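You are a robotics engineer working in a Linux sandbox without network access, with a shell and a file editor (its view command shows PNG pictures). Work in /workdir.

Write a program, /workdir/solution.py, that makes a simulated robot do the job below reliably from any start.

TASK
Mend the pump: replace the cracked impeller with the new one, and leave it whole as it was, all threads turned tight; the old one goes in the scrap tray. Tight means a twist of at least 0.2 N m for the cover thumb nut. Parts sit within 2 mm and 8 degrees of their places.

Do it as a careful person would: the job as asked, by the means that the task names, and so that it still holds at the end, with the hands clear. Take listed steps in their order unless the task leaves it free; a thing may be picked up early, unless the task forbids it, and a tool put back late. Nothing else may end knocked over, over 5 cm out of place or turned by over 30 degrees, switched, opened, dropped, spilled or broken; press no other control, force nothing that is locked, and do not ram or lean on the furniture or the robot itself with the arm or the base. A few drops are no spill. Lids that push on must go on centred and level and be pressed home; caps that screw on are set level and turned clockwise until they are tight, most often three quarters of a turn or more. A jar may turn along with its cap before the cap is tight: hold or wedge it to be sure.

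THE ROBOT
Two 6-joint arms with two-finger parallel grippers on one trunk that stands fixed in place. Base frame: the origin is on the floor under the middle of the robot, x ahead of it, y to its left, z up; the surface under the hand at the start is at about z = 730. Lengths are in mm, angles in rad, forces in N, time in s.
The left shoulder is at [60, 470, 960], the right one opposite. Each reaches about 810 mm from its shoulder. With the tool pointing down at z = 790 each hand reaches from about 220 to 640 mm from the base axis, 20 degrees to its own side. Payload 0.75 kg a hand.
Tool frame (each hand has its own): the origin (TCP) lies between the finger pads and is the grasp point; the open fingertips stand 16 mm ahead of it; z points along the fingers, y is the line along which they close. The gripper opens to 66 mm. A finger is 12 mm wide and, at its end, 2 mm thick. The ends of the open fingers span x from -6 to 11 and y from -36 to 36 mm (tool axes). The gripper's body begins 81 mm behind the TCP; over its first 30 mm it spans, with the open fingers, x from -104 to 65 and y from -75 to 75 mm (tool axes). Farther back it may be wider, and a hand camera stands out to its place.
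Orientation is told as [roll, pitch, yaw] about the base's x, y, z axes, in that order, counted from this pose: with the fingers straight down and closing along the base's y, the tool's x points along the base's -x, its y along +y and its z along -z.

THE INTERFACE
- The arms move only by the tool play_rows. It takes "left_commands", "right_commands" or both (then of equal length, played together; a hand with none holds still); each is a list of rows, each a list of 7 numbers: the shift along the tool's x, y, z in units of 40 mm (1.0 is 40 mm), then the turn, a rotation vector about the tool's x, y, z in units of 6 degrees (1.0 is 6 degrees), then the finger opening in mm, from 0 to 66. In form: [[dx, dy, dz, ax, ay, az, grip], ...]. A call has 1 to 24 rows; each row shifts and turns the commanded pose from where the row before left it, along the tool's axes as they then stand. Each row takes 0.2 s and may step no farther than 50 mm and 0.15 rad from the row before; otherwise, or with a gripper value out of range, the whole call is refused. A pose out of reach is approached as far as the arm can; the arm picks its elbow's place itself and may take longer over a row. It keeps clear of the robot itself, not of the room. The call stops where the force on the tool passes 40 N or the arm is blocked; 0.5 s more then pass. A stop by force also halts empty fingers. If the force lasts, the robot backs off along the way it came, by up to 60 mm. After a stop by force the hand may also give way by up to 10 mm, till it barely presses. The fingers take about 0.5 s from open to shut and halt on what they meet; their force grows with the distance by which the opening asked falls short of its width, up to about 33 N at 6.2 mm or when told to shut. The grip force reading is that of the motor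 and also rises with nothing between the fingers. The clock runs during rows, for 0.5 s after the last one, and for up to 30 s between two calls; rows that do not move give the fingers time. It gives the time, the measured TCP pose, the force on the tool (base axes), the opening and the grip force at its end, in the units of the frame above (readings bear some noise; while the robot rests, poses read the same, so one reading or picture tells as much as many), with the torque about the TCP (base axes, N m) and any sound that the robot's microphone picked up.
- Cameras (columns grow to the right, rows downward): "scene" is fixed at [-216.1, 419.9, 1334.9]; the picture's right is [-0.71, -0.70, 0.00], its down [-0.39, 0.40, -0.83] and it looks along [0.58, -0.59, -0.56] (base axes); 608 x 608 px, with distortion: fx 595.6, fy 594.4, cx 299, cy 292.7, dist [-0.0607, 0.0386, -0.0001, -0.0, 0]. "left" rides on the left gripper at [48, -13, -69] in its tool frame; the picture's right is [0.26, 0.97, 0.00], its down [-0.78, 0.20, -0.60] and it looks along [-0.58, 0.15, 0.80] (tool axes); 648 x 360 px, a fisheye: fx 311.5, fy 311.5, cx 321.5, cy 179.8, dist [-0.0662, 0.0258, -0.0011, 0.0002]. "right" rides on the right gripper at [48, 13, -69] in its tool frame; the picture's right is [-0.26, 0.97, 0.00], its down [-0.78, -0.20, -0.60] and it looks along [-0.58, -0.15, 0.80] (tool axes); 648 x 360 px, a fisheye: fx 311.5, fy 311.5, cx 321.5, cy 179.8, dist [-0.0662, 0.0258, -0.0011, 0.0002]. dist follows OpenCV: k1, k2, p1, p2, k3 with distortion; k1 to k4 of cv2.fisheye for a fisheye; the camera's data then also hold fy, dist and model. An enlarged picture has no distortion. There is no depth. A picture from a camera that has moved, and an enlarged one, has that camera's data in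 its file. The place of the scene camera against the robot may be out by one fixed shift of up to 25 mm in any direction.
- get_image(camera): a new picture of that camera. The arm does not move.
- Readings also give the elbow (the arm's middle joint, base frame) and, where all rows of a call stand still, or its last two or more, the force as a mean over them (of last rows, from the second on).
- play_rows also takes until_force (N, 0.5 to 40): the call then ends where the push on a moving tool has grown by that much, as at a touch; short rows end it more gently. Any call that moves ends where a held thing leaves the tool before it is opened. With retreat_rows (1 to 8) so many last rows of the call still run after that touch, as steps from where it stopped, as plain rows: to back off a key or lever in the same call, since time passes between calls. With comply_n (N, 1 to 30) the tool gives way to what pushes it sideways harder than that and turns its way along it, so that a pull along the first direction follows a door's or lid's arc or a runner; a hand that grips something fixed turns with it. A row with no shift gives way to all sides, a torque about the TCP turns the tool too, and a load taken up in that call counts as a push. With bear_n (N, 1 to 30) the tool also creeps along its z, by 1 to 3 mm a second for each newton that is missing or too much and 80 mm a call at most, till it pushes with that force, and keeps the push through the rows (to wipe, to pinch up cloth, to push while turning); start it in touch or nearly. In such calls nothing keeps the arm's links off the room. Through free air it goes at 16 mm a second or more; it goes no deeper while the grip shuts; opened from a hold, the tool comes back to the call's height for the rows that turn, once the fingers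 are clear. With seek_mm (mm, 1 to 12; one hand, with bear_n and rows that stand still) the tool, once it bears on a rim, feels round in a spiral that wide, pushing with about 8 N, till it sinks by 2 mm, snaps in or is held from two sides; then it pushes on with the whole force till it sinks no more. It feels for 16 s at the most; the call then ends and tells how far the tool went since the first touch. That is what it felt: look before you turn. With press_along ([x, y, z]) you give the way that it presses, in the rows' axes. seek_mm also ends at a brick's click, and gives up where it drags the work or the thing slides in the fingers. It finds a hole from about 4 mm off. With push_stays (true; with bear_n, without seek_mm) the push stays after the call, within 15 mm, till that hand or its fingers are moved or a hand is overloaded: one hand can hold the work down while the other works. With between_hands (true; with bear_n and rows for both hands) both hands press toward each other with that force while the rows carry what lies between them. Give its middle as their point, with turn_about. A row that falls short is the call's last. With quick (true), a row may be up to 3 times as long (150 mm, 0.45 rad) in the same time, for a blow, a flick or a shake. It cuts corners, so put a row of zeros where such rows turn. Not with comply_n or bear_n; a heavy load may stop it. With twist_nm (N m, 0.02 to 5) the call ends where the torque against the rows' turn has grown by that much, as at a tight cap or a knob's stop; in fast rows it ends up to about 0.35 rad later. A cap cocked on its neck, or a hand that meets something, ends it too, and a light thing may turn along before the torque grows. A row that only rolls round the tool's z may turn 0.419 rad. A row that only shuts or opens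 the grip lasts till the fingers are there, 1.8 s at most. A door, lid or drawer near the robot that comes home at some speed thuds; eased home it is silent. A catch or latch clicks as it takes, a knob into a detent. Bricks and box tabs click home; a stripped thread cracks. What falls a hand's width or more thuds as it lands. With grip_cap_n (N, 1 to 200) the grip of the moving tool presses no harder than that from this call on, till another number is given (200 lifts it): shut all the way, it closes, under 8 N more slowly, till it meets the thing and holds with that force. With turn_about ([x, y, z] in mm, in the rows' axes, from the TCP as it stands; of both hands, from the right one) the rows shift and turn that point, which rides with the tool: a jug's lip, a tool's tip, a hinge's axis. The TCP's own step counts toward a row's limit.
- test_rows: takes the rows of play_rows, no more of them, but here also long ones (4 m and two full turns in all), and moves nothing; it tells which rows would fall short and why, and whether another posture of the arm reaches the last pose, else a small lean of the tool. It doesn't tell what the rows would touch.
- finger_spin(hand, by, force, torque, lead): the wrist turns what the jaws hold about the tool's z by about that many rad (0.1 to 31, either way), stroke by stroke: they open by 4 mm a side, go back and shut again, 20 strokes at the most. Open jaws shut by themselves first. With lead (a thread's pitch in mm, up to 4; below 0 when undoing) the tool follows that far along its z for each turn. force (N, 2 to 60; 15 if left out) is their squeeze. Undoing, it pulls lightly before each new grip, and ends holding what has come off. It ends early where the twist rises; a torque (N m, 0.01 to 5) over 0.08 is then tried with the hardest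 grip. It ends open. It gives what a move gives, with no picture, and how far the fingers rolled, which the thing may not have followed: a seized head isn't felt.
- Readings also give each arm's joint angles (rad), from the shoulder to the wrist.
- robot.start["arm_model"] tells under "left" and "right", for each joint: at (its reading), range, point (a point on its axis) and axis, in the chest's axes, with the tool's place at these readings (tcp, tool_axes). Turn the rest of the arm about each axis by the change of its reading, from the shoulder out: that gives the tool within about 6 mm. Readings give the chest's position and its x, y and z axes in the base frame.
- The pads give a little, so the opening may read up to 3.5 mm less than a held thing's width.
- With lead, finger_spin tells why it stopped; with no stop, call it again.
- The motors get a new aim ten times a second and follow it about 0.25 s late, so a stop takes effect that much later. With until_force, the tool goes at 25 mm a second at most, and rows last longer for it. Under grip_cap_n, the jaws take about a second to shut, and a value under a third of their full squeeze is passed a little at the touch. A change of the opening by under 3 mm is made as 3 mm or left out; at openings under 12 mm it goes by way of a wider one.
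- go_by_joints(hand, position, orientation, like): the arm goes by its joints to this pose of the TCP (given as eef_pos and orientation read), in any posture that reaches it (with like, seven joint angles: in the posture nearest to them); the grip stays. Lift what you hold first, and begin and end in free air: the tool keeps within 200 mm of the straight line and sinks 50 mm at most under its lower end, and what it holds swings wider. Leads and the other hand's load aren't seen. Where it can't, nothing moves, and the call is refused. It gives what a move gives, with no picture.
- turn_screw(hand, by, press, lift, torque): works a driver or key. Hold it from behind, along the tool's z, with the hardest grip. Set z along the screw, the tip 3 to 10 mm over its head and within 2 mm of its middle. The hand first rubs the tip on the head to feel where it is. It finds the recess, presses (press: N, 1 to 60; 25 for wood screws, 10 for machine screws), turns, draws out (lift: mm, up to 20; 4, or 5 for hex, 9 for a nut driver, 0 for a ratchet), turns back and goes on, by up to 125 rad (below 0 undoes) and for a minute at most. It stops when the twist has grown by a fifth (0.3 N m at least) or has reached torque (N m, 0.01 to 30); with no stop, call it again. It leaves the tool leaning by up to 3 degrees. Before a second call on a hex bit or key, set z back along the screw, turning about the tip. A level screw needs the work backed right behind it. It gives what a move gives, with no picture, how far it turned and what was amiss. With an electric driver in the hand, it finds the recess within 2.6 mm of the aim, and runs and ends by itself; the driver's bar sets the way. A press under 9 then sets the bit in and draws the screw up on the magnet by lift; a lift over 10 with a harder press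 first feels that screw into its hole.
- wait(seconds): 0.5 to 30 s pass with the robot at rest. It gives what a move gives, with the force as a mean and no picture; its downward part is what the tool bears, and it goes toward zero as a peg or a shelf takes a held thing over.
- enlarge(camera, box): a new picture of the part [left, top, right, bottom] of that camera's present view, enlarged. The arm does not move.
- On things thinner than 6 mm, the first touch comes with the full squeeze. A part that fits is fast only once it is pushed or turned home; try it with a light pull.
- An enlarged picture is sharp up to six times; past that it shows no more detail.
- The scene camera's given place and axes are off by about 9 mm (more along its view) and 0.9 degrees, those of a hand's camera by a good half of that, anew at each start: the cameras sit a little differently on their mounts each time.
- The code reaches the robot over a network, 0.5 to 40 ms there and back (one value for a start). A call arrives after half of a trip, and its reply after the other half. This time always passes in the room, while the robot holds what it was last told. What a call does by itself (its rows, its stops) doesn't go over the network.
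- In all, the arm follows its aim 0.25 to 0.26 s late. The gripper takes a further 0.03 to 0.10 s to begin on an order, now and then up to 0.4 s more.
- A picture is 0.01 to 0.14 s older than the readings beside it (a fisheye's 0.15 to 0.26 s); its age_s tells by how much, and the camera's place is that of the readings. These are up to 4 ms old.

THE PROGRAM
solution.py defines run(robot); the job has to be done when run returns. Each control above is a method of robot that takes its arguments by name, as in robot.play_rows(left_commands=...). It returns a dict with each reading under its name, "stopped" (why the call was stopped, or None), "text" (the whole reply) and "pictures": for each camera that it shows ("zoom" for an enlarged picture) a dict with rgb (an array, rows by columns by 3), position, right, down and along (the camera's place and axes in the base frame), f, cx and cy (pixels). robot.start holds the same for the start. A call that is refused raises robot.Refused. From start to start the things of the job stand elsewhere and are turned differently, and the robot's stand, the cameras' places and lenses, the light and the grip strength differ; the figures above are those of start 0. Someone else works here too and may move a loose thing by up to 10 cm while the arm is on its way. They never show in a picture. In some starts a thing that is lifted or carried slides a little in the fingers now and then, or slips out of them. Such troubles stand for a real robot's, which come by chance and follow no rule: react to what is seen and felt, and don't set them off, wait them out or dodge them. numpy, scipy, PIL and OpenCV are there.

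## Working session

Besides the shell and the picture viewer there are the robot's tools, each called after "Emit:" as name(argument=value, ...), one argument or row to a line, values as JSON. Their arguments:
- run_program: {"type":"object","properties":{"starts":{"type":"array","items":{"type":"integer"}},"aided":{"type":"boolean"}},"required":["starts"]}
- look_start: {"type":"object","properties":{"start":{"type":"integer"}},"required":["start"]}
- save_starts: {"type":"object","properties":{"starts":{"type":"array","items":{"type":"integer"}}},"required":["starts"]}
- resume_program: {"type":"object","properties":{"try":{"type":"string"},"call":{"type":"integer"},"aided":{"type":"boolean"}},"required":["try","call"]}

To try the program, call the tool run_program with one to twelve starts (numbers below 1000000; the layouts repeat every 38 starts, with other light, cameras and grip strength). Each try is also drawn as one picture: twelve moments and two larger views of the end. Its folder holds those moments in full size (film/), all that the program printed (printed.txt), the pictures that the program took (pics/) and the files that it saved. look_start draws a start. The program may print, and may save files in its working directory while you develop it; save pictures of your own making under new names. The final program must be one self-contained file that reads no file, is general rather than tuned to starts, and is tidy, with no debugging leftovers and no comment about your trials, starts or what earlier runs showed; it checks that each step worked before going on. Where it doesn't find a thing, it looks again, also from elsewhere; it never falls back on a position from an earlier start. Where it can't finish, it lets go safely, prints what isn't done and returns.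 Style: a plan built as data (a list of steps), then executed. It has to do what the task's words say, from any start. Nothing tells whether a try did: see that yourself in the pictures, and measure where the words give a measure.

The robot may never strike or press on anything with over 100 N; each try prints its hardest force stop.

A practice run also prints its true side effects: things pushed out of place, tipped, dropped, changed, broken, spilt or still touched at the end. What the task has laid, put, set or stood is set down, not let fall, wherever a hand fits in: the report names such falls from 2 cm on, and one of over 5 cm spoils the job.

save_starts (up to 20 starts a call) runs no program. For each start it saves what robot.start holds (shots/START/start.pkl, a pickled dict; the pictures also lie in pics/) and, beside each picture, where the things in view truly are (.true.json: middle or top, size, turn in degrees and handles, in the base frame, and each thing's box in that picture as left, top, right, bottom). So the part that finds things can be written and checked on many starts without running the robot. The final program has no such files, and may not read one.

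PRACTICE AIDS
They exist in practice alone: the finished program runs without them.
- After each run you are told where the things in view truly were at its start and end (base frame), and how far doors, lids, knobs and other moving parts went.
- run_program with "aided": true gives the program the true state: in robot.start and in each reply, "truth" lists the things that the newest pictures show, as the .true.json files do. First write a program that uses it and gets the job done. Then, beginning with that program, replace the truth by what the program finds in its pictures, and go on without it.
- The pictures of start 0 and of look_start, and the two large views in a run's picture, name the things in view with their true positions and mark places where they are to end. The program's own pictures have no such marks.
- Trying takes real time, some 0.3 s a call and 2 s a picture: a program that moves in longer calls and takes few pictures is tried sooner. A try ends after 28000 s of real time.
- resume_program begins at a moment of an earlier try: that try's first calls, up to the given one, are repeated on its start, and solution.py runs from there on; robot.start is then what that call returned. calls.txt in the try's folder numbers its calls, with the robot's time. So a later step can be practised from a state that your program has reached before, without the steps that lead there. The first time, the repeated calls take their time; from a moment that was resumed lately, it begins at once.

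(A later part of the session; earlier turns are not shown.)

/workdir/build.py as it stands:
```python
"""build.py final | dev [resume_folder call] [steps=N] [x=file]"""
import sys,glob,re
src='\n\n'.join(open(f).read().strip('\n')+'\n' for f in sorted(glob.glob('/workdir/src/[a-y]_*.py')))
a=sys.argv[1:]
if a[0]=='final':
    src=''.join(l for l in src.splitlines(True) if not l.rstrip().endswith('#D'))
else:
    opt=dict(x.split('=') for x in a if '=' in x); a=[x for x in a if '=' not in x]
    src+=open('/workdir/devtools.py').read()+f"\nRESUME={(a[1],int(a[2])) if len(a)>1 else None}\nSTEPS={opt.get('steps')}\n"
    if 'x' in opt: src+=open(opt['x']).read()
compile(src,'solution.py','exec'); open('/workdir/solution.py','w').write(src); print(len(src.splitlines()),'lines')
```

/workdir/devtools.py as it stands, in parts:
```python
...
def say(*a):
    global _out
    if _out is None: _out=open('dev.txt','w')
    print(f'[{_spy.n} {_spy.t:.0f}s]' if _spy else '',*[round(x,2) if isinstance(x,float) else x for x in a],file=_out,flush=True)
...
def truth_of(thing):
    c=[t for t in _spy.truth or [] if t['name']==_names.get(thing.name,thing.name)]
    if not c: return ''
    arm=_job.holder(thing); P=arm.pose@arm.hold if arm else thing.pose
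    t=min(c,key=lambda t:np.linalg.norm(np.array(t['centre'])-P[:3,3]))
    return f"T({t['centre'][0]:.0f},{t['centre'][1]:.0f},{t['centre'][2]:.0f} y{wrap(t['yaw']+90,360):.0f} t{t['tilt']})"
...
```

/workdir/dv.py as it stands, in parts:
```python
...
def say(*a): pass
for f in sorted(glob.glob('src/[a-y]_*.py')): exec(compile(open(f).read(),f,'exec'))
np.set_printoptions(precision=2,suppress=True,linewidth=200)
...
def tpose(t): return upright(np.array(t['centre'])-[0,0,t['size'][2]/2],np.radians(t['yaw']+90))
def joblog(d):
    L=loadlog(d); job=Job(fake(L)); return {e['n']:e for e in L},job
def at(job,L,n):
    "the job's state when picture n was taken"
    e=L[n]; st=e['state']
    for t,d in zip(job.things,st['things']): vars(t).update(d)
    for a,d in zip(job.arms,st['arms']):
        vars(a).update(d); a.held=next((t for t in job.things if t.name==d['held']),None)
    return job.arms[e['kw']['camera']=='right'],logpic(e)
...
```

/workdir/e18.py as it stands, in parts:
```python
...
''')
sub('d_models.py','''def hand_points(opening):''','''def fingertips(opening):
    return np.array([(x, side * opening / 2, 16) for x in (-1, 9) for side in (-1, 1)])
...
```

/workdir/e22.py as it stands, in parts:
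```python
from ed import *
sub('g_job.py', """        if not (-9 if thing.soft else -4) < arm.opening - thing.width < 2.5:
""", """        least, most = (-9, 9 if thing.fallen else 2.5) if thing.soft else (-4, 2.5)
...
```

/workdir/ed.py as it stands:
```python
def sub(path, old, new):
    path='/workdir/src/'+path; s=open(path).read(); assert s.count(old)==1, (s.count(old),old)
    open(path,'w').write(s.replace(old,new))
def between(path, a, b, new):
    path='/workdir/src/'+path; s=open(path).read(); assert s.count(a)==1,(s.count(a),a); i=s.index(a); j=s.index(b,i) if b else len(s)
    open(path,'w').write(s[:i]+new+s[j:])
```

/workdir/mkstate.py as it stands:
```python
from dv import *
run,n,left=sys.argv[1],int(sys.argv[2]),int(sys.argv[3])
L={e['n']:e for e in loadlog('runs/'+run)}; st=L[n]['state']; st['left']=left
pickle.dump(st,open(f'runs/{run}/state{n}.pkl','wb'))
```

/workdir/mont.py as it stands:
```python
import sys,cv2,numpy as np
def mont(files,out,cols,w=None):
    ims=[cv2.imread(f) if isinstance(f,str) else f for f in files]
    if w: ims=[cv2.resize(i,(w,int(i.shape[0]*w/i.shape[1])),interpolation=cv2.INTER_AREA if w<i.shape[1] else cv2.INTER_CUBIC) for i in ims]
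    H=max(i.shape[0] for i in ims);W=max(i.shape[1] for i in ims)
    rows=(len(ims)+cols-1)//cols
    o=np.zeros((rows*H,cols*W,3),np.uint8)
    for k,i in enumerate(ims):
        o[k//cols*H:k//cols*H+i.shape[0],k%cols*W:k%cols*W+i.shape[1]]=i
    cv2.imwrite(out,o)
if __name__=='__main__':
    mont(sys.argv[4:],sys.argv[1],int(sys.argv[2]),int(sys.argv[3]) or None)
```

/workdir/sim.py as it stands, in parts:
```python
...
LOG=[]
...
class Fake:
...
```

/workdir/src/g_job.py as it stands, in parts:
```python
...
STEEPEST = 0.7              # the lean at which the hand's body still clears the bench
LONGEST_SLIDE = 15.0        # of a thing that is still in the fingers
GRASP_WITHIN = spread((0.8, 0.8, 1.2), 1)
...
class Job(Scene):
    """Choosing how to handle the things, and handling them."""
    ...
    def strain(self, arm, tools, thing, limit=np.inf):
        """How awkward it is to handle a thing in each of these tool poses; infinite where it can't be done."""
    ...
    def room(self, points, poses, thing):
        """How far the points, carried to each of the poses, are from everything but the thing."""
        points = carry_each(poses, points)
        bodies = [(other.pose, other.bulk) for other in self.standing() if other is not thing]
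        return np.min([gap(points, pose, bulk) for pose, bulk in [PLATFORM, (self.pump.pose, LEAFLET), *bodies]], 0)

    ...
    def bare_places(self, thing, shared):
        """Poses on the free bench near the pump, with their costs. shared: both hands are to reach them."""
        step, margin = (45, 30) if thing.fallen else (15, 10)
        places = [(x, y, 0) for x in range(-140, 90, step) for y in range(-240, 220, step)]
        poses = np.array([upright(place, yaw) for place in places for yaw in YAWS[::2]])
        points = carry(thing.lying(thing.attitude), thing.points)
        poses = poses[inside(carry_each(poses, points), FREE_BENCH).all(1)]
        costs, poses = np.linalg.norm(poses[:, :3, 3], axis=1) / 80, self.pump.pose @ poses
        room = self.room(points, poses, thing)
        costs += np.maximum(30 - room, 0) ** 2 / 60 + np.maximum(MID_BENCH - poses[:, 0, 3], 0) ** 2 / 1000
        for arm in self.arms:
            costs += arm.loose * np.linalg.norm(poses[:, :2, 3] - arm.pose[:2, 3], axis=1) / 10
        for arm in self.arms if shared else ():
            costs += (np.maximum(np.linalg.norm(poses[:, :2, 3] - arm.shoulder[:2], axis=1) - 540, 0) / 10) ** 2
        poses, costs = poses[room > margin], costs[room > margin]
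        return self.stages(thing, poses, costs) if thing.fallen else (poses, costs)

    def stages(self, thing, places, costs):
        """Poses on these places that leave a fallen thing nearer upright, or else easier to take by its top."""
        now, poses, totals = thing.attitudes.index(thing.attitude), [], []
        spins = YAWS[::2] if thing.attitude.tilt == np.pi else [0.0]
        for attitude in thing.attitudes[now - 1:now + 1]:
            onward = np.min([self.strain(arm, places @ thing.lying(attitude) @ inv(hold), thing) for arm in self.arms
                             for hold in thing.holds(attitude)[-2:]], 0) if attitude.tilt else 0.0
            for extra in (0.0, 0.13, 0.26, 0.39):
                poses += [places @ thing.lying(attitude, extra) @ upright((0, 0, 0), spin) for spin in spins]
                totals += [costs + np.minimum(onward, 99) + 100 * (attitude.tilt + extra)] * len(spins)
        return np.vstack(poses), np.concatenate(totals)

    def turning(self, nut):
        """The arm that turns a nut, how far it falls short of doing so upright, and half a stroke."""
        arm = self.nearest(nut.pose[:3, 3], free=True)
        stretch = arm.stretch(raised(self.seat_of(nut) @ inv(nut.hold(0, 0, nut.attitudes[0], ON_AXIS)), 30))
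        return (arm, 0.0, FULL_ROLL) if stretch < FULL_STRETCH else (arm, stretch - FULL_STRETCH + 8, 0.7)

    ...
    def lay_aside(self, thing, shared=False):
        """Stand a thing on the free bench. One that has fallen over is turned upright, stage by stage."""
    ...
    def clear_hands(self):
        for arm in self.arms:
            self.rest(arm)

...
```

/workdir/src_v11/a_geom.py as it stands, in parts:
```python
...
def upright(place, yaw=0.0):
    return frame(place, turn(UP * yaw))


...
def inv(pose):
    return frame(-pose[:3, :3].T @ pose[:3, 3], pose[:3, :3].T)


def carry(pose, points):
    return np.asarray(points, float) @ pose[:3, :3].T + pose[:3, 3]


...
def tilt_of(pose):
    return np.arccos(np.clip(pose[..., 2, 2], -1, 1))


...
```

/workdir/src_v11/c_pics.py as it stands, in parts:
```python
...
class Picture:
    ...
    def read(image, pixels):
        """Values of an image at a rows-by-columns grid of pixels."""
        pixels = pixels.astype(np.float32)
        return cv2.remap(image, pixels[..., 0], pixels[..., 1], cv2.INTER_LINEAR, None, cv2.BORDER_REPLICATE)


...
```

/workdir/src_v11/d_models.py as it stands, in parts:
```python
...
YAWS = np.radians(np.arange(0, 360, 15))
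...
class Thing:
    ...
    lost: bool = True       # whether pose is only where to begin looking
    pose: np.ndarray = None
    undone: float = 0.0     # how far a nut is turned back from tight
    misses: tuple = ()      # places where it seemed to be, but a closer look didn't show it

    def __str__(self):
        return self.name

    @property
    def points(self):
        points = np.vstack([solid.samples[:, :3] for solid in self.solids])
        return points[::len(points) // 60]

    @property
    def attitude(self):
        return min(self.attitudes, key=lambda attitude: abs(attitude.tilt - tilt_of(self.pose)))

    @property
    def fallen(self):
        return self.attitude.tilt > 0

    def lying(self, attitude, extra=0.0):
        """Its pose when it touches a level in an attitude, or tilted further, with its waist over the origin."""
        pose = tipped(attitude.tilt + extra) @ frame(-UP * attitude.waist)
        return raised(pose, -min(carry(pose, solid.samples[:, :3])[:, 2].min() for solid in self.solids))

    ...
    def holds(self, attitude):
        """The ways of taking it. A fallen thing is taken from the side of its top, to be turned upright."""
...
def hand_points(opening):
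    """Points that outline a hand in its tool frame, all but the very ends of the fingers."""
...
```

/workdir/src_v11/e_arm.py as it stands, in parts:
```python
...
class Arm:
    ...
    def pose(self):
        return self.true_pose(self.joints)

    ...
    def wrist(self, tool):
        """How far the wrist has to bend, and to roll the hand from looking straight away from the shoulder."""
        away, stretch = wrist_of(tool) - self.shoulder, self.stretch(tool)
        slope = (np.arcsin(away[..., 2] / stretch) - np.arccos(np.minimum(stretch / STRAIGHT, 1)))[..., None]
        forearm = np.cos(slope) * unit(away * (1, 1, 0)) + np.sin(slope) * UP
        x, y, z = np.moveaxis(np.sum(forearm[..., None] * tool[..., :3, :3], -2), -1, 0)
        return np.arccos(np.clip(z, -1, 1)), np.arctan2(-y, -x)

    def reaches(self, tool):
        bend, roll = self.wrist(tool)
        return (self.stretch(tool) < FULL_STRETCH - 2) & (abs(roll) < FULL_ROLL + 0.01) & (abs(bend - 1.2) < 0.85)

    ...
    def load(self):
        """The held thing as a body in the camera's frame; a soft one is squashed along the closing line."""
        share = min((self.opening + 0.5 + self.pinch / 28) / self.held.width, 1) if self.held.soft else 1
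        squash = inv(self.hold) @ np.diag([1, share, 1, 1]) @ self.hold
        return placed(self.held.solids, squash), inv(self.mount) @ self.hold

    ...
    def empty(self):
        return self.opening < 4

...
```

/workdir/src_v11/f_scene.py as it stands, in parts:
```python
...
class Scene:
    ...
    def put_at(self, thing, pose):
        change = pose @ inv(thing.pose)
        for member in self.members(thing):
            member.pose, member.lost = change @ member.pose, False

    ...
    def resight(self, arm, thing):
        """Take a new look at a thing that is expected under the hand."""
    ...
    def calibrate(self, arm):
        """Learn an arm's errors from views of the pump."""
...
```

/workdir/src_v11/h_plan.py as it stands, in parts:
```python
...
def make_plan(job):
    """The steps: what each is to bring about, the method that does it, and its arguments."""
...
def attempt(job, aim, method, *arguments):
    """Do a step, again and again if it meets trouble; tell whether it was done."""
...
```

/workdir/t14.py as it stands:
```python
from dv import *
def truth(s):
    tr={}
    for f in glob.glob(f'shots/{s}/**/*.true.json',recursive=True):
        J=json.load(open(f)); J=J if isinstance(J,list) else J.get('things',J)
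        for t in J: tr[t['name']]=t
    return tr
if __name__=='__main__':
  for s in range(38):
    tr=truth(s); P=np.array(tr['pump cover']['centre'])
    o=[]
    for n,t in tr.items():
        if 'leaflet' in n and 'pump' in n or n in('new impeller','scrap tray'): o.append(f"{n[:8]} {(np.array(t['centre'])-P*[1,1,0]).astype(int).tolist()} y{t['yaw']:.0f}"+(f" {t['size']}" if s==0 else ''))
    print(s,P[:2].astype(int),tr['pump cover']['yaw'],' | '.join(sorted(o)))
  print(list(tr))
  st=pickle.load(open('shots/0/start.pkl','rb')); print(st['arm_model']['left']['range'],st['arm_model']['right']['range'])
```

```bash
cd /workdir && cat > t51.py <<'EOF'
from dv import *
L,job=joblog('runs/046_start76')
arm,p=at(job,L,329)
t=job.new; print(t.pose[:3,3],np.degrees(tilt_of(t.pose)), t.attitude.tilt)
for a in job.arms:
    H=t.holds(t.attitude); tools=t.pose@np.linalg.inv(H)
    print(a.name,job.strain(a,tools,t).round(0)); print('  reach',a.reaches(tools),'room',job.room(hand_points(34),tools,t).round(0), 'bend/roll',np.round(a.wrist(tools),2))
P,C=job.bare_places(t,False)
up=tilt_of(P)<0.7
print(len(P),up.sum(),np.unique(P[np.abs(tilt_of(P))<0.01][:,:2,3].round(),axis=0))
a=job.arms[1]
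for k,h in enumerate(H):
    s=job.strain(a,P[up]@inv(h),t); T=P[up]@inv(h)
    print(k,np.isfinite(s).sum(),(s+C[up]).min(), 'lean ok',(tilt_of(T)>np.pi-STEEPEST).sum(),'reach',((tilt_of(T)>np.pi-STEEPEST)&a.reaches(T)).sum())
EOF
python t51.py
```

```text
[ 222.63 -122.14  755.42] 90.00128636945396 1.5707963267948966
left [inf inf inf inf inf inf inf inf]
  reach [False False False False False False False False] room [ 0. 12. 11. 24.  2. 21.  3.  9.] bend/roll [[ 1.58  1.58  1.45  1.46  1.45  1.45  1.48  1.47]
 [ 1.74 -1.39  1.6  -1.53  1.48 -1.65  1.45 -1.69]]
right [406.   5.   9.   5. 236.  14.  96.  26.]
  reach [ True  True  True  True  True  True  True  True] room [ 0. 12. 11. 24.  2. 21.  3.  9.] bend/roll [[ 0.77  0.76  1.15  1.14  1.47  1.46  1.61  1.6 ]
 [-0.54  2.59 -0.4   2.74 -0.35  2.79 -0.35  2.79]]
80 40 [[ 256. -192.]
 [ 256. -147.]
 [ 256. -102.]]
0 0 inf lean ok 0 reach 0
1 0 inf lean ok 0 reach 0
2 0 inf lean ok 0 reach 0
3 0 inf lean ok 0 reach 0
4 1 419.3011765573733 lean ok 10 reach 8
5 1 418.1603649091046 lean ok 10 reach 8
6 2 79.5158850567561 lean ok 20 reach 15
7 2 257.3050202088165 lean ok 20 reach 15
```

```bash
cd /workdir && cat > e23.py <<'EOF'
from ed import *
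sub('g_job.py', """        step, margin = (45, 30) if thing.fallen else (15, 10)
""", """        step, margin = (30, 15) if thing.fallen else (15, 10)
""")
sub('g_job.py', """        points = carry(thing.lying(thing.attitude), thing.points)
        poses = poses[inside""", """        points = np.vstack([carry(thing.lying(attitude), thing.points) for attitude in thing.way_up])
        poses = poses[inside""")
between('g_job.py', "    def stages(self", "    def turning(self", '''    def stages(self, thing, places, costs):
        """Poses on these places for a fallen thing, each with the cost of getting it upright from there."""
        poses, totals = np.empty((0, 4, 4)), np.empty(0)
        for attitude in thing.way_up:
            onward = np.full(len(places), HOPELESS * attitude.tilt)
            for arm, hold in product(self.arms, thing.holds(attitude)[-4:] if attitude.tilt else ()):
                putting = np.min(totals + self.strain(arm, poses @ inv(hold), thing), initial=np.inf)
                taking = self.strain(arm, places @ thing.lying(attitude) @ inv(hold), thing, onward - putting)
                onward = np.minimum(onward, HANDLING + taking + putting)
            for extra in np.arange(0, 0.4 if attitude.tilt else 0.6, 0.13):
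                poses = np.vstack([poses, places @ thing.lying(attitude, extra)])
                totals = np.r_[totals, costs + onward + 200 * extra ** 2]
        spins = [upright((0, 0, 0), yaw) for yaw in (YAWS[::2] if thing.attitude.tilt == np.pi else [0.0])]
        return np.vstack([poses @ spin for spin in spins]), np.tile(totals, len(spins))

''')
sub('g_job.py', """LONGEST_SLIDE = 15.0 """, """HANDLING, HOPELESS = 100.0, 500.0      # costs of one more taking and putting, and of a way that leads nowhere
LONGEST_SLIDE = 15.0 """)
sub('d_models.py', """    def lying(self, attitude""", '''    @property
    def way_up(self):
        """The attitudes from upright to its present one."""
        return self.attitudes[:self.attitudes.index(self.attitude) + 1]

    def lying(self, attitude''')
EOF
python e23.py; head -20 src/a_geom.py; cat sim.py
```

```text
import copy
from contextlib import suppress
from dataclasses import dataclass
from itertools import islice

import cv2
import numpy as np
from scipy.ndimage import gaussian_filter1d
from scipy.optimize import least_squares
from scipy.spatial import ConvexHull
from scipy.spatial.transform import Rotation

# ---------------------------------------------------------------- poses

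UP = np.array([0.0, 0.0, 1.0])
FINGERS_DOWN = np.diag([-1.0, 1.0, -1.0])
WRIST = 200.0               # how far the wrist is behind the TCP


def turn(vector):
# kinematic dry run of the plan on the saved layouts
from t14 import *
LOG=[]
def say(*a):
    if a[0] in('choose','TROUBLE'): LOG.append(' '.join(f'{x:.1f}' if isinstance(x,float) else str(x) for x in a))
import dv; dv.say=say
for n in('report','report_hold','truth_of','brief','dev_done'): setattr(dv,n,lambda *a:'')
dv.pose_text=lambda P:str(P[:3,3].round())+' t%.2f'%tilt_of(P)
class Fake:
    Refused=KeyError
    def __init__(s,st): s.start=st; s.r={k:v for k,v in st.items() if k!='pictures'}; s.t=0; s.c={}; s.smax=0; s.gmin=(99,'')
    def wait(s,seconds): s.t+=seconds; return s.r
    def play_rows(s,left_commands=None,right_commands=None,**o):
        a=s.job.arms[left_commands is None]; rows=left_commands or right_commands; n=a.name; s.t+=.5+.2*len(rows)
        for r in rows: assert np.linalg.norm(r[:3])*40<=50 and (np.linalg.norm(r[3:6])*6<=8.59 or np.linalg.norm(r[:5])<1e-5 and abs(r[5])*6<24),r
        j=a.joints; C=s.c.get(n,a.reading)
        for r in rows: C=C@nudge(np.array(r[:6])*spread(40,6)); j=a.solve(C,j)
        s.c[n]=C; j=np.clip(a.joints,j-LAGS[1],j-LAGS[0]); P=a.forward(j)[0]; s.smax=max(s.smax,a.stretch(P)); assert abs(j[5])<3 and abs(j[3])<3,j
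        s.r=dict(s.r,stopped=None,text=''); s.r[n+'_eef_pos']=P[:3,3]; s.r[n+'_orientation']=Rotation.from_matrix(P[:3,:3]@FINGERS_DOWN).as_euler('xyz'); s.r[n+'_joint angles']=np.insert(j,2,0)
        near=min([t for t in s.job.things if t.width and not(t in(s.job.old,s.job.new) and t.seated and s.job.cover.seated)],key=lambda t:np.linalg.norm(carry(t.pose,UP*t.attitude.waist)-carry(P,PAD_MIDDLE)))
        s.r[n+'_finger_force']=30; t=a.held or near; s.r[n+'_opening']=max(rows[-1][6],t.width-1); s.r[n+'_moment']=[0,0,.35 if t.undone<.4 and 'nut' in t.name and s.job.new.seated else 0]
        if P[2,3]<800:
            pts=carry(P,hand_points(s.r[n+'_opening'])); s.gmin=min(s.gmin,*[(round(float(gap(pts,o.pose,o.bulk)),1),t.name,o.name) for o in s.job.things if o is not t and not s.job.holder(o)],(round(float(gap(pts,*PLATFORM)),1),t.name,'platform'))
        return s.r
def look(self,arm):
    arm.robot.t+=.5
    if arm.held: arm.held.pose=arm.pose@arm.hold
    p=type('P',(),dict(has_pump=True,has_load=True))(); return p
Scene.look=look; Scene.resight=lambda s,a,t:look(s,a); Job.check_seated=lambda *a:0.0; Scene.has_left=lambda *a:False
for s in map(int,sys.argv[2:]) if len(sys.argv)>2 else range(38):
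    tr=truth(s); R=Fake(pickle.load(open(f'shots/{s}/start.pkl','rb'))); job=R.job=Job(R); LOG.clear(); t0=time.time()
    job.put_at(job.pump,upright((*tr['pump cover']['centre'][:2],730))); job.put_at(job.new,tpose(tr['new impeller'])); job.put_at(job.tray,tpose(tr['scrap tray']))
    plan=make_plan(job)[1:]
    for a in job.arms: job.calibrate(a)
    while plan and attempt(job,*plan[0]): LOG.append(f'DONE {plan.pop(0)[0]} {R.t:.0f}')
    print(s,job.pump.pose[:2,3],'left',len(plan),f't={R.t:.0f} smax={R.smax:.0f} gap={R.gmin} cpu={time.time()-t0:.0f}',[job.turning(n)[1] for n in job.nuts],'choices',sum(l.startswith('choose') for l in LOG),'inf',[l.split(' inf')[0][7:] for l in LOG if ' inf' in l],flush=True)
    if sys.argv[1]=='v': print('\n'.join(LOG))
```

```bash
cd /workdir && python - <<'EOF'
from ed import *
sub('a_geom.py','from itertools import islice','from itertools import islice, product')
sub('g_job.py', """HANDLING, HOPELESS = 100.0, 500.0      # costs of one more taking and putting, and of a way that leads nowhere
""", """HANDLING = 100.0            # the cost of taking and putting a thing once more
STUCK = 500.0               # the cost of each rad of tilt that can't be taken out of it
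""")
sub('g_job.py','HOPELESS * attitude.tilt','STUCK * attitude.tilt')
EOF
sed -i "s#glob.glob('src/\[a-y\]_\*.py')#glob.glob(__import__('os').environ.get('SRC','src')+'/[a-y]_*.py')#" dv.py && head -5 dv.py
cat > t52.py <<'EOF'
import sys
src=open('sim.py').read(); exec(src[:src.index('for s in map(int')])
for s in map(int,sys.argv[2:]):
    tr=truth(s); R=Fake(pickle.load(open(f'shots/{s}/start.pkl','rb'))); job=R.job=Job(R)
    job.put_at(job.pump,upright((*tr['pump cover']['centre'][:2],730))); job.put_at(job.new,tpose(tr['new impeller'])); job.put_at(job.tray,tpose(tr['scrap tray']))
    plan=make_plan(job)[1:]
    for a in job.arms: job.calibrate(a)
    for p in plan[:4]: attempt(job,*p)
    job.clear_hands()
    rng=np.random.default_rng(s); out=[]
    for thing,att in ((job.new,1),(job.new,2),(job.nuts[0],1),(job.nuts[1],2)):
        keep=thing.pose
        while True:
            P=job.pump.pose@upright((rng.uniform(-140,90),rng.uniform(-220,180),0),rng.uniform(0,6.28))@thing.lying(thing.attitudes[att])
            if job.room(thing.points,P[None],thing)[0]>5: break
        thing.pose=P; LOG.clear(); t0=time.time()
        try: job.lay_aside(thing); r='ok'
        except Trouble as e: r=str(e)[-18:]
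        out.append(f"{thing.name[-3:]}{att}:{r} n={sum(l.startswith('choose') for l in LOG)//2} {time.time()-t0:.0f}s")
        if sys.argv[1]=='v': print('\n'.join(LOG))
        thing.pose,thing.lost=keep,False
        for a in job.arms: a.held=None
    print(s,job.pump.pose[:2,3],out,R.gmin,flush=True)
EOF
(SRC=src_v11 timeout 500 python t52.py q 0 1 2 6 7 8 11 12 14 17 23 24 > o1.txt 2>&1 &) ; timeout 500 python t52.py q 0 1 2 6 7 8 11 12 14 17 23 24 > o2.txt 2>&1; cat o1.txt; echo; cat o2.txt
```

```text
import glob,json,pickle,sys,copy,time
from mont import mont
def say(*a): pass
for f in sorted(glob.glob(__import__('os').environ.get('SRC','src')+'/[a-y]_*.py')): exec(compile(open(f).read(),f,'exec'))
np.set_printoptions(precision=2,suppress=True,linewidth=200)
Traceback (most recent call last):
  File "/workdir/t52.py", line 17, in <module>
    try: job.lay_aside(thing); r='ok'
         ~~~~~~~~~~~~~^^^^^^^
  File "src_v11/g_job.py", line 188, in lay_aside
    choice = self.pick(thing, *self.bare_places(thing, shared))
  File "src_v11/g_job.py", line 137, in pick
    choice = self.choose(thing, targets, costs)
  File "src_v11/g_job.py", line 49, in choose
    if cost + np.min(costs) >= least:
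              ~~~~~~^^^^^^^
ValueError: zero-size array to reduction operation minimum which has no identity

0 [350.  45.] ['ler1:ok n=2 1s', 'ler2:o hand can take it n=0 0s', 'nut1:o hand can take it n=0 0s', 'nut2:ok n=2 3s'] (4.4, 'new impeller', 'pump')
1 [450.  -5.] ['ler1:ok n=2 1s', 'ler2:ok n=2 1s', 'nut1:o hand can take it n=0 0s', 'nut2:ok n=2 2s'] (8.0, 'right thumb nut', 'pump')
2 [400.  -5.] ['ler1:ok n=1 0s', 'ler2:ok n=2 1s', 'nut1:o hand can take it n=0 0s', 'nut2:ok n=2 4s'] (8.1, 'new impeller', 'pump')
6 [450.  95.] ['ler1:o hand can take it n=0 0s', 'ler2:ok n=2 1s', 'nut1:o hand can take it n=0 0s', 'nut2:ok n=2 2s'] (16.2, 'right thumb nut', 'cover')
7 [ 450. -105.] ['ler1:ok n=1 0s', 'ler2:ok n=2 1s', 'nut1:ok n=2 1s', 'nut2:ok n=2 3s'] (0.7, 'right thumb nut', 'new impeller')
8 [500.  95.] ['ler1:o hand can take it n=0 0s', 'ler2:ok n=2 1s', 'nut1:ok n=2 1s', 'nut2:ok n=2 4s'] (20.7, 'left thumb nut', 'pump')
11 [400.  45.] ['ler1:ok n=1 0s', 'ler2:o hand can take it n=0 0s', 'nut1:ok n=1 0s', 'nut2:ok n=2 2s'] (6.3, 'left thumb nut', 'platform')
12 [350. 145.] ['ler1:ok n=2 1s', 'ler2:ok n=2 1s', 'nut1:o hand can take it n=0 0s', 'nut2:ok n=2 3s'] (-2.7, 'right thumb nut', 'new impeller')
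14 [400.  95.] ['ler1:o hand can take it n=0 0s', 'ler2:ok n=2 1s', 'nut1:ok n=2 1s', 'nut2:ok n=2 4s'] (1.5, 'left thumb nut', 'pump')
17 [450. -55.] ['ler1:ok n=2 1s', 'ler2:ok n=2 1s', 'nut1:ok n=1 1s', 'nut2:ok n=2 4s'] (4.8, 'left thumb nut', 'scrap tray')
23 [350.  95.] ['ler1:ok n=2 1s', 'ler2:o hand can take it n=0 0s', 'nut1:o hand can take it n=0 1s', 'nut2:o hand can take it n=0 1s'] (7.9, 'left thumb nut', 'right thumb nut')
24 [400. -55.] ['ler1:ok n=2 1s', 'ler2:ok n=2 1s', 'nut1:ok n=1 1s', 'nut2:ok n=2 4s'] (7.1, 'new impeller', 'platform')
```

```bash
cd /workdir && python - <<'EOF'
from ed import *
sub('g_job.py','if cost + np.min(costs) >= least:','if cost + np.min(costs, initial=np.inf) >= least:')
s=open('t52.py').read()
s=s.replace("except Trouble as e: r=str(e)[-18:]\n","""except Trouble as e:
            r=str(e)[-18:]
            if sys.argv[1]=='w':
                print('  ',thing,att,P[:3,3].round(),'hub',np.degrees(np.arctan2(P[1,2],P[0,2])).round(),'room',job.room(thing.points,P[None],thing).round())
                for a in job.arms:
                    T=P@np.linalg.inv(thing.holds(thing.attitude))[:8]; print('     ',a.name,a.reaches(T).astype(int),job.room(hand_points(thing.width+16),T,thing).round(),job.strain(a,T,thing).round())
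""")
open('t52.py','w').write(s)
EOF
timeout 500 python t52.py w 0 1 2 6 8 11 12 14 23
```

```text
   new impeller 2 [253. -11. 767.] hub 10.0 room [9.]
      left [1 1 1 1 1 1 1 1] [ -6.  -5.  -8. -24. -19. -27. -24. -29.] [inf inf inf inf inf inf inf inf]
      right [1 1 1 1 1 1 0 0] [ -6.  -5.  -8. -24. -19. -27. -24. -29.] [inf inf inf inf inf inf inf inf]
   left thumb nut 1 [244. 101. 743.] hub -127.0 room [43.]
      left [1 1 1 1 1 1 1 1] [ -9.  -7. -22. -20. -50. -30. -52. -36.] [inf inf inf inf inf inf inf inf]
      right [1 0 1 1 1 1 0 0] [ -9.  -7. -22. -20. -50. -30. -52. -36.] [inf inf inf inf inf inf inf inf]
0 [350.  45.] ['ler1:ok n=2 1s', 'ler2:o hand can take it n=0 0s', 'nut1:o hand can take it n=0 1s', 'nut2:ok n=2 4s'] (4.4, 'new impeller', 'pump')
   left thumb nut 1 [365. -30. 743.] hub -7.0 room [6.]
      left [0 1 0 0 0 0 0 0] [-10.  -9. -10. -20. -21. -32. -26. -32.] [inf inf inf inf inf inf inf inf]
      right [1 1 1 1 0 0 0 0] [-10.  -9. -10. -20. -21. -32. -26. -32.] [inf inf inf inf inf inf inf inf]
1 [450.  -5.] ['ler1:ok n=2 1s', 'ler2:ok n=2 1s', 'nut1:o hand can take it n=0 0s', 'nut2:ok n=2 2s'] (8.0, 'right thumb nut', 'pump')
   left thumb nut 1 [ 305. -212.  743.] hub 99.0 room [9.]
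      left [0 0 0 0 0 0 1 0] [-5. -5. -5. -5. -4. -3. -3. -3.] [inf inf inf inf inf inf inf inf]
      right [1 1 1 1 1 1 1 1] [-5. -5. -5. -5. -4. -3. -3. -3.] [inf inf inf inf inf inf inf inf]
2 [400.  -5.] ['ler1:ok n=1 0s', 'ler2:ok n=2 1s', 'nut1:o hand can take it n=0 0s', 'nut2:ok n=2 4s'] (8.1, 'new impeller', 'pump')
   new impeller 1 [459. -15. 755.] hub 133.0 room [8.]
      left [0 0 0 1 0 0 0 0] [-18. -18. -16. -17. -19. -18. -19. -19.] [inf inf inf inf inf inf inf inf]
      right [0 0 0 0 0 0 0 0] [-18. -18. -16. -17. -19. -18. -19. -19.] [inf inf inf inf inf inf inf inf]
   left thumb nut 1 [ 488. -115.  743.] hub 75.0 room [9.]
      left [0 0 0 0 0 0 0 0] [-6. -6. -8. -8. -8. -8. -9. -8.] [inf inf inf inf inf inf inf inf]
      right [1 1 0 0 0 0 0 0] [-6. -6. -8. -8. -8. -8. -9. -8.] [inf inf inf inf inf inf inf inf]
6 [450.  95.] ['ler1:o hand can take it n=0 0s', 'ler2:ok n=2 1s', 'nut1:o hand can take it n=0 0s', 'nut2:ok n=2 2s'] (16.2, 'right thumb nut', 'cover')
   new impeller 1 [472. -65. 755.] hub 93.0 room [46.]
      left [0 0 0 0 1 1 1 1] [ 27.   1.   7.  -7. -11. -18. -13. -18.] [inf inf inf inf inf inf inf inf]
      right [0 0 0 0 0 0 0 0] [ 27.   1.   7.  -7. -11. -18. -13. -18.] [inf inf inf inf inf inf inf inf]
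8 [500.  95.] ['ler1:o hand can take it n=0 0s', 'ler2:ok n=2 1s', 'nut1:ok n=2 1s', 'nut2:ok n=2 4s'] (20.7, 'left thumb nut', 'pump')
   new impeller 2 [395. -85. 767.] hub 50.0 room [26.]
      left [0 0 0 0 0 0 0 0] [ -6.  -1. -18. -16. -16. -18. -19. -16.] [inf inf inf inf inf inf inf inf]
      right [1 0 0 0 0 0 0 0] [ -6.  -1. -18. -16. -16. -18. -19. -16.] [inf inf inf inf inf inf inf inf]
11 [400.  45.] ['ler1:ok n=1 0s', 'ler2:o hand can take it n=0 0s', 'nut1:ok n=1 1s', 'nut2:ok n=2 2s'] (6.3, 'left thumb nut', 'platform')
   left thumb nut 1 [243.  24. 743.] hub 150.0 room [45.]
      left [1 1 1 1 1 1 1 1] [ -3. -20. -22. -36. -58. -44. -74. -45.] [inf inf inf inf inf inf inf inf]
      right [1 1 1 1 1 1 1 1] [ -3. -20. -22. -36. -58. -44. -74. -45.] [inf inf inf inf inf inf inf inf]
12 [350. 145.] ['ler1:ok n=2 1s', 'ler2:ok n=2 1s', 'nut1:o hand can take it n=0 0s', 'nut2:ok n=2 3s'] (-2.7, 'right thumb nut', 'new impeller')
   new impeller 1 [493. 143. 755.] hub -163.0 room [5.]
      left [1 1 1 1 1 1 1 1] [ -9.  -8.  -9. -10. -18. -19. -21. -23.] [inf inf inf inf inf inf inf inf]
      right [0 0 0 0 0 0 0 0] [ -9.  -8.  -9. -10. -18. -19. -21. -23.] [inf inf inf inf inf inf inf inf]
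14 [400.  95.] ['ler1:o hand can take it n=0 0s', 'ler2:ok n=2 1s', 'nut1:ok n=2 1s', 'nut2:ok n=2 3s'] (1.5, 'left thumb nut', 'pump')
   new impeller 2 [233.  32. 767.] hub 108.0 room [20.]
      left [0 1 0 0 0 0 0 0] [-17. -15. -26. -24. -35. -32. -44. -40.] [inf inf inf inf inf inf inf inf]
      right [1 1 0 0 0 0 0 0] [-17. -15. -26. -24. -35. -32. -44. -40.] [inf inf inf inf inf inf inf inf]
   left thumb nut 1 [267. 134. 743.] hub -85.0 room [13.]
      left [1 1 1 0 1 0 1 0] [ -9.  -7. -13. -12. -10. -12. -15. -11.] [inf inf inf inf inf inf inf inf]
      right [0 0 1 1 1 1 1 1] [ -9.  -7. -13. -12. -10. -12. -15. -11.] [inf inf inf inf inf inf inf inf]
   right thumb nut 2 [247.  74. 744.] hub -92.0 room [26.]
      left [1 1 1 0 1 1 1 1] [-6. -8. -4. -4. -8. -1. -3. -0.] [inf inf inf inf inf inf inf inf]
      right [0 1 1 1 1 1 1 1] [-6. -8. -4. -4. -8. -1. -3. -0.] [inf inf inf inf inf inf inf inf]
23 [350.  95.] ['ler1:ok n=2 1s', 'ler2:o hand can take it n=0 0s', 'nut1:o hand can take it n=0 1s', 'nut2:o hand can take it n=0 1s'] (7.9, 'left thumb nut', 'right thumb nut')
```

```bash
cd /workdir && python mkstate.py 046_start76 326 5 && cat > x8.py <<'EOF'

def experiment(job):
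    global TRIES
    TRIES = 2
    job.resight(job.arms[1], job.new)
    say('RESULT', attempt(job, 'fit', job.fit, job.new), truth_of(job.new))
EOF
python build.py dev 046_start76 326 x=x8.py
```

```text
1818 lines
```

Emit:
resume_program(
  try="046_start76",
  call=326,
  aided=true,
)

```text
start 76: the program ran to its end; ended at 633 s after 68 calls; force stops 0; side effects: none; picture: runs/047_start76/film.png
truly, at the start (base frame, mm): new impeller middle [271.0, -202.0, 752.0], turned 128.0 degrees; pump cover middle [350.0, 45.0, 821.0], turned -90.0 degrees; cover thumb nut middle [350.0, 99.0, 822.0], turned -90.0 degrees; cover thumb nut middle [350.0, -9.0, 822.0], turned -90.0 degrees; pump scrap top [340.0, 195.0, 734.0], turned -90.0 degrees; scrap tray middle [340.0, 195.0, 741.0], turned -90.0 degrees; black lead boot middle [425.0, -381.0, 754.0], turned 0.0 degrees; leaflet middle [639.0, 18.0, 856.0], turned -82.0 degrees; black coil lead middle [540.0, -381.0, 752.0]; red lead boot middle [425.0, -443.0, 754.0], turned 0.0 degrees
truly, at the end (base frame, mm): new impeller middle [350.0, 45.0, 804.0], turned 89.0 degrees; pump cover middle [362.0, -178.0, 741.0], turned -30.0 degrees; cover thumb nut middle [268.0, -45.0, 737.0], turned -105.0 degrees; cover thumb nut middle [375.0, -103.0, 737.0], turned 162.0 degrees; cracked impeller middle [339.0, 195.0, 756.0], turned -90.0 degrees; pump scrap top [340.0, 195.0, 734.0], turned -90.0 degrees; scrap tray middle [340.0, 195.0, 741.0], turned -90.0 degrees; leaflet middle [639.0, 18.0, 856.0], turned -82.0 degrees; black lead boot middle [425.0, -381.0, 754.0], turned 0.0 degrees; red lead boot middle [425.0, -443.0, 754.0], turned 0.0 degrees; red lead boot middle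 [425.0, -505.0, 754.0], turned 0.0 degrees; black coil lead middle [540.0, -381.0, 752.0]; red spark plug lead middle [558.0, -443.0, 750.0]; red spark plug lead middle [558.0, -505.0, 750.0]
The pump is mended.
```

```bash
cd /workdir && grep -v " spot \| pump " runs/047*/dev.txt | cut -c1-220 | head -60
```

```text
[328 534s] r resight new impeller OK 0.69/159 arm [ 0.2  0.   0.1 -0.   0.  -0. ] (222.7,-122.1,755.4 y29.3 t90.0) T(241,-114,755 y30 t90)
[328 534s] choose new impeller inf None
[328 534s] choose new impeller 88.16 ('right', '(245.2,9.9,736.5 y120.0 t14.9)', 'leans', array([0.66, 0.65]))
[333 545s] r resight new impeller OK 0.80/273 arm [ 0.5  0.   0.7  0.1  0.1 -0.1] (222.9,-121.8,755.5 y29.3 t90.0) T(241,-114,755 y30 t90)
[336 547s] r resight new impeller OK 0.82/268 arm [ 0.1  0.   0.1  0.   0.  -0. ] (222.8,-121.8,755.6 y29.3 t90.0) T(241,-114,755 y30 t90)
[337 549s]    settled 0 [-0.02  0.16  0.79] [ 0.13 -0.09 -0.07]
[339 553s] grip new impeller F=[1.4, 1.7, -0.4] M=[-0.08, -0.01, 0.05] open=15.6 ff=2.5 lag=[ -1. -13.  21.   4.  -7.  -1.]
[343 558s] r hold new impeller 0.71/163 waist [ 1.7  0.1 10.6] change [-0.5  0.7  0.8] (218.4,-125.0,866.9 y28.8 t90.7) T(237,-117,866 y31 t91) open 15.6
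[343 558s] choose new impeller 64.22 ('right', '(245.2,9.9,736.5 y120.0 t14.9)', 'leans', array([0.67, 0.64]))
[349 570s] r hold new impeller 0.76/174 waist [ 1.8  0.  10.3] change [-0.2  1.  -0.1] (245.7,10.1,764.3 y119.9 t14.2) T(243,12,785 y61 t15) open 15.6
[351 574s] down new impeller 0.96 F=[-2.1, -4.3, 5.0] M=[-0.04, 0.23, 0.21] open=15.6 ff=2.4 lag=[  2.  14.   6.  11.  -7. -11.]
[355 577s] r resight new impeller OK 0.78/282 arm [-0.   0.1  0.1 -0.   0.   0. ] (245.9,12.9,730.1 y121.2 t0.0) T(246,11,752 y61 t0)
[355 577s] choose new impeller 10.11 ('left', '(350.7,47.7,782.0 y-120.0 t0.0)', 'leans', array([0., 0.]))
[361 590s] l resight new impeller OK 0.81/267 arm [-0.1 -0.1  0.  -0.   0.1 -0. ] (245.9,13.3,730.1 y121.2 t0.1) T(246,11,752 y61 t0)
[364 592s] l resight new impeller OK 0.90/267 arm [-0.1 -0.2 -0.2 -0.1  0.1 -0. ] (245.9,13.5,730.0 y121.3 t0.2) T(246,11,752 y61 t0)
[371 600s]    settled 6 [0.13 0.06 0.12] [-0.28 -0.34  0.02]
[373 605s] grip new impeller F=[-2.0, 5.6, 0.3] M=[-0.11, 0.01, 0.02] open=16.0 ff=8.8 lag=[ 4. -2.  3.  1. -6. -1.]
[377 609s] l hold new impeller 0.79/235 waist [ 3.4 -0.  12.2] change [-0.1 -0.2  0.2] (243.6,16.1,838.4 y120.5 t1.7) T(244,13,861 y61 t1) open 15.6
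[377 609s] choose new impeller 8.05 ('left', '(350.7,47.7,782.0 y-120.0 t0.0)', 'leans', array([0.01, 0.01]))
[382 617s] l hold new impeller 0.85/240 waist [ 3.5  0.1 12.2] change [ 0.2 -0.  -0.1] (351.2,47.5,825.0 y-120.1 t0.5) T(350,45,847 y-180 t0) open 15.6
[384 620s]    settled 1 [ 0.21 -0.35 -0.1 ] [-0.06 -0.27 -0.15]
[385 621s]   sink [-0.44 -1.41 23.35 -0.49  0.17  0.37] T(349,46,828 y-180 t1) F=[-2.8, 5.0, 2.4] M=[-0.15, -0.08, -0.03] open=15.6 ff=2.6 lag=[ 4. 10.  6. -3. -1.  0.]
[386 623s]   lower [ 0.72  1.63 17.97  0.26  0.05 -0.14] T(350,44,823 y179 t3) F=[1.2, -3.4, 2.0] M=[0.17, 0.08, 0.02] open=17.2 ff=4.0 lag=[ 3.  6. 11.  1. -4. -0.]
[387 625s]   lower [ 0.55  1.65 12.36  0.32  0.03 -0.32] T(350,44,817 y179 t3) F=[2.0, -2.7, 1.8] M=[0.18, 0.06, -0.02] open=17.6 ff=5.4 lag=[-1.  7.  8.  1. -2.  3.]
[388 626s]   lower [ 0.35  1.35  7.15  0.38 -0.11 -0.03] T(350,45,812 y179 t2) F=[0.7, -2.6, 2.6] M=[0.16, 0.08, -0.01] open=17.6 ff=5.4 lag=[-0. 11.  3. -1.  2.  6.]
[389 628s]   lower [ 0.33  1.25  1.93  0.29 -0.03 -0.03] T(350,45,807 y179 t1) F=[-1.0, -1.1, 3.4] M=[0.24, 0.11, -0.03] open=17.6 ff=5.7 lag=[-0. 10.  6. -1. -1.  6.]
[390 629s]   lower [-0.02  0.52 -0.88  0.2   0.06  0.02] T(350,45,804 y179 t0) F=[2.1, -2.3, 10.0] M=[0.24, 0.14, 0.0] open=17.6 ff=4.9 lag=[-1. 13.  5.  0. -6.  4.]
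[394 633s] l seated new impeller [-0.09 -0.09  0.34  0.06  0.   -0.73] OK 0.72/232 arm [-0.  0.  0.  0.  0. -0.] (350.6,47.8,782.3 y-120.7 t0.1) T(350,45,804 y179 t0)
[394 633s] RESULT True T(350,45,804 y179 t0)
[394 633s] DONE experiment cpu 7.85
```

```bash
cd /workdir && cp -r src src_v12 && (timeout 560 python sim.py q $(seq 0 18) > o1.txt 2>&1 &) ; timeout 560 python sim.py q $(seq 19 37) > o2.txt 2>&1; sleep 5; cat o1.txt o2.txt | cut -c1-200
python build.py final && awk 'length>120{print FILENAME": "FNR": "length}' solution.py; grep -n "say(\|#D\|dev_\|open(\|pickle\|truth" solution.py
python - <<'EOF'
import ast,re
s=open('/workdir/solution.py').read(); t=ast.parse(s)
names=set()
for n in ast.walk(t):
    if isinstance(n,(ast.FunctionDef,ast.ClassDef)): names.add(n.name)
    if isinstance(n,ast.Name) and isinstance(n.ctx,ast.Store): names.add(n.id)
    if isinstance(n,ast.Attribute) and isinstance(n.ctx,ast.Store): names.add(n.attr)
    if isinstance(n,ast.alias): names.add(n.asname or n.name)
    if isinstance(n,ast.arg): names.add(n.arg)
print([n for n in names if len(re.findall(r'\b'+n+r'\b',s))<2])
EOF
```

```text
0 [350.  45.] left 0 t=536 smax=590 gap=(10.2, 'left thumb nut', 'platform') cpu=3 [0.0, 0.0] choices 15 inf []
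1 [450.  -5.] left 0 t=532 smax=590 gap=(20.2, 'left thumb nut', 'cover') cpu=3 [0.0, 0.0] choices 15 inf []
2 [400.  -5.] left 0 t=532 smax=590 gap=(21.2, 'new impeller', 'platform') cpu=3 [0.0, 0.0] choices 15 inf []
3 [450.  -5.] left 0 t=533 smax=590 gap=(22.1, 'cracked impeller', 'scrap tray') cpu=3 [0.0, 0.0] choices 15 inf []
4 [450.  -5.] left 0 t=534 smax=590 gap=(20.2, 'right thumb nut', 'cover') cpu=3 [0.0, 0.0] choices 15 inf []
5 [450.  -5.] left 0 t=535 smax=590 gap=(21.7, 'cracked impeller', 'scrap tray') cpu=3 [0.0, 0.0] choices 15 inf []
6 [450.  95.] left 0 t=557 smax=590 gap=(22.3, 'cracked impeller', 'scrap tray') cpu=4 [0.0, 0.0] choices 18 inf ['new impeller']
7 [ 450. -105.] left 0 t=541 smax=590 gap=(20.2, 'right thumb nut', 'cover') cpu=4 [0.0, 0.0] choices 18 inf ['cracked impeller']
8 [500.  95.] left 0 t=881 smax=590 gap=(22.1, 'cracked impeller', 'scrap tray') cpu=9 [0.0, np.float64(37.33197415181576)] choices 18 inf ['new impeller']
9 [450.  -5.] left 0 t=533 smax=590 gap=(21.7, 'cracked impeller', 'scrap tray') cpu=3 [0.0, 0.0] choices 15 inf []
10 [350.  45.] left 0 t=531 smax=590 gap=(22.0, 'left thumb nut', 'pump') cpu=3 [0.0, 0.0] choices 15 inf []
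11 [400.  45.] left 0 t=532 smax=590 gap=(21.7, 'cracked impeller', 'scrap tray') cpu=3 [0.0, 0.0] choices 15 inf []
12 [350. 145.] left 0 t=528 smax=590 gap=(4.2, 'right thumb nut', 'cover') cpu=3 [0.0, 0.0] choices 15 inf []
13 [350.  45.] left 0 t=533 smax=590 gap=(10.2, 'left thumb nut', 'platform') cpu=3 [0.0, 0.0] choices 15 inf []
14 [400.  95.] left 0 t=521 smax=590 gap=(17.4, 'left thumb nut', 'right thumb nut') cpu=3 [0.0, 0.0] choices 15 inf []
15 [400.  45.] left 0 t=532 smax=590 gap=(20.2, 'right thumb nut', 'cover') cpu=3 [0.0, 0.0] choices 15 inf []
16 [450.  95.] left 0 t=555 smax=590 gap=(20.6, 'cover', 'new impeller') cpu=3 [0.0, 0.0] choices 18 inf ['new impeller']
17 [450. -55.] left 0 t=878 smax=590 gap=(22.1, 'cracked impeller', 'scrap tray') cpu=8 [np.float64(32.914679095592305), 0.0] choices 18 inf ['cracked impeller']
19 [350.  45.] left 0 t=531 smax=590 gap=(12.8, 'left thumb nut', 'platform') cpu=3 [0.0, 0.0] choices 15 inf []
20 [500.  95.] left 0 t=849 smax=590 gap=(19.2, 'cover', 'new impeller') cpu=8 [0.0, np.float64(37.36311247939591)] choices 15 inf []
21 [400.  95.] left 0 t=526 smax=590 gap=(15.5, 'left thumb nut', 'scrap tray') cpu=3 [0.0, 0.0] choices 15 inf []
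22 [450.  95.] left 0 t=551 smax=590 gap=(20.4, 'left thumb nut', 'cover') cpu=3 [0.0, 0.0] choices 18 inf ['cracked impeller']
23 [350.  95.] left 0 t=540 smax=590 gap=(7.9, 'left thumb nut', 'right thumb nut') cpu=3 [0.0, 0.0] choices 15 inf []
24 [400. -55.] left 0 t=522 smax=590 gap=(21.4, 'new impeller', 'platform') cpu=3 [0.0, 0.0] choices 15 inf []
25 [350.  45.] left 0 t=536 smax=590 gap=(10.2, 'left thumb nut', 'platform') cpu=3 [0.0, 0.0] choices 15 inf []
26 [400.  45.] left 0 t=531 smax=590 gap=(20.1, 'right thumb nut', 'cover') cpu=3 [0.0, 0.0] choices 15 inf []
27 [450.  95.] left 0 t=516 smax=590 gap=(20.4, 'left thumb nut', 'cover') cpu=3 [0.0, 0.0] choices 15 inf []
28 [400.  95.] left 0 t=551 smax=590 gap=(14.9, 'left thumb nut', 'scrap tray') cpu=4 [0.0, 0.0] choices 18 inf ['new impeller']
29 [450. 145.] left 0 t=554 smax=590 gap=(19.2, 'cover', 'cracked impeller') cpu=4 [0.0, 0.0] choices 18 inf ['new impeller']
30 [350.  45.] left 0 t=532 smax=590 gap=(10.2, 'left thumb nut', 'platform') cpu=3 [0.0, 0.0] choices 15 inf []
31 [400. 145.] left 0 t=521 smax=590 gap=(11.6, 'right thumb nut', 'pump') cpu=3 [0.0, 0.0] choices 15 inf []
32 [400.  -5.] left 0 t=532 smax=590 gap=(20.1, 'right thumb nut', 'cover') cpu=3 [0.0, 0.0] choices 15 inf []
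33 [350.  45.] left 0 t=548 smax=590 gap=(10.2, 'left thumb nut', 'platform') cpu=3 [0.0, 0.0] choices 15 inf []
34 [450.  -5.] left 0 t=531 smax=590 gap=(20.4, 'right thumb nut', 'cover') cpu=3 [0.0, 0.0] choices 15 inf []
35 [350.  95.] left 0 t=544 smax=590 gap=(5.7, 'left thumb nut', 'cover') cpu=3 [0.0, 0.0] choices 15 inf []
36 [350.  45.] left 0 t=535 smax=590 gap=(15.9, 'left thumb nut', 'platform') cpu=3 [0.0, 0.0] choices 15 inf []
37 [400.  -5.] left 0 t=532 smax=590 gap=(22.1, 'cracked impeller', 'scrap tray') cpu=3 [0.0, 0.0] choices 15 inf []
1702 lines
['__str__', 'run']
```

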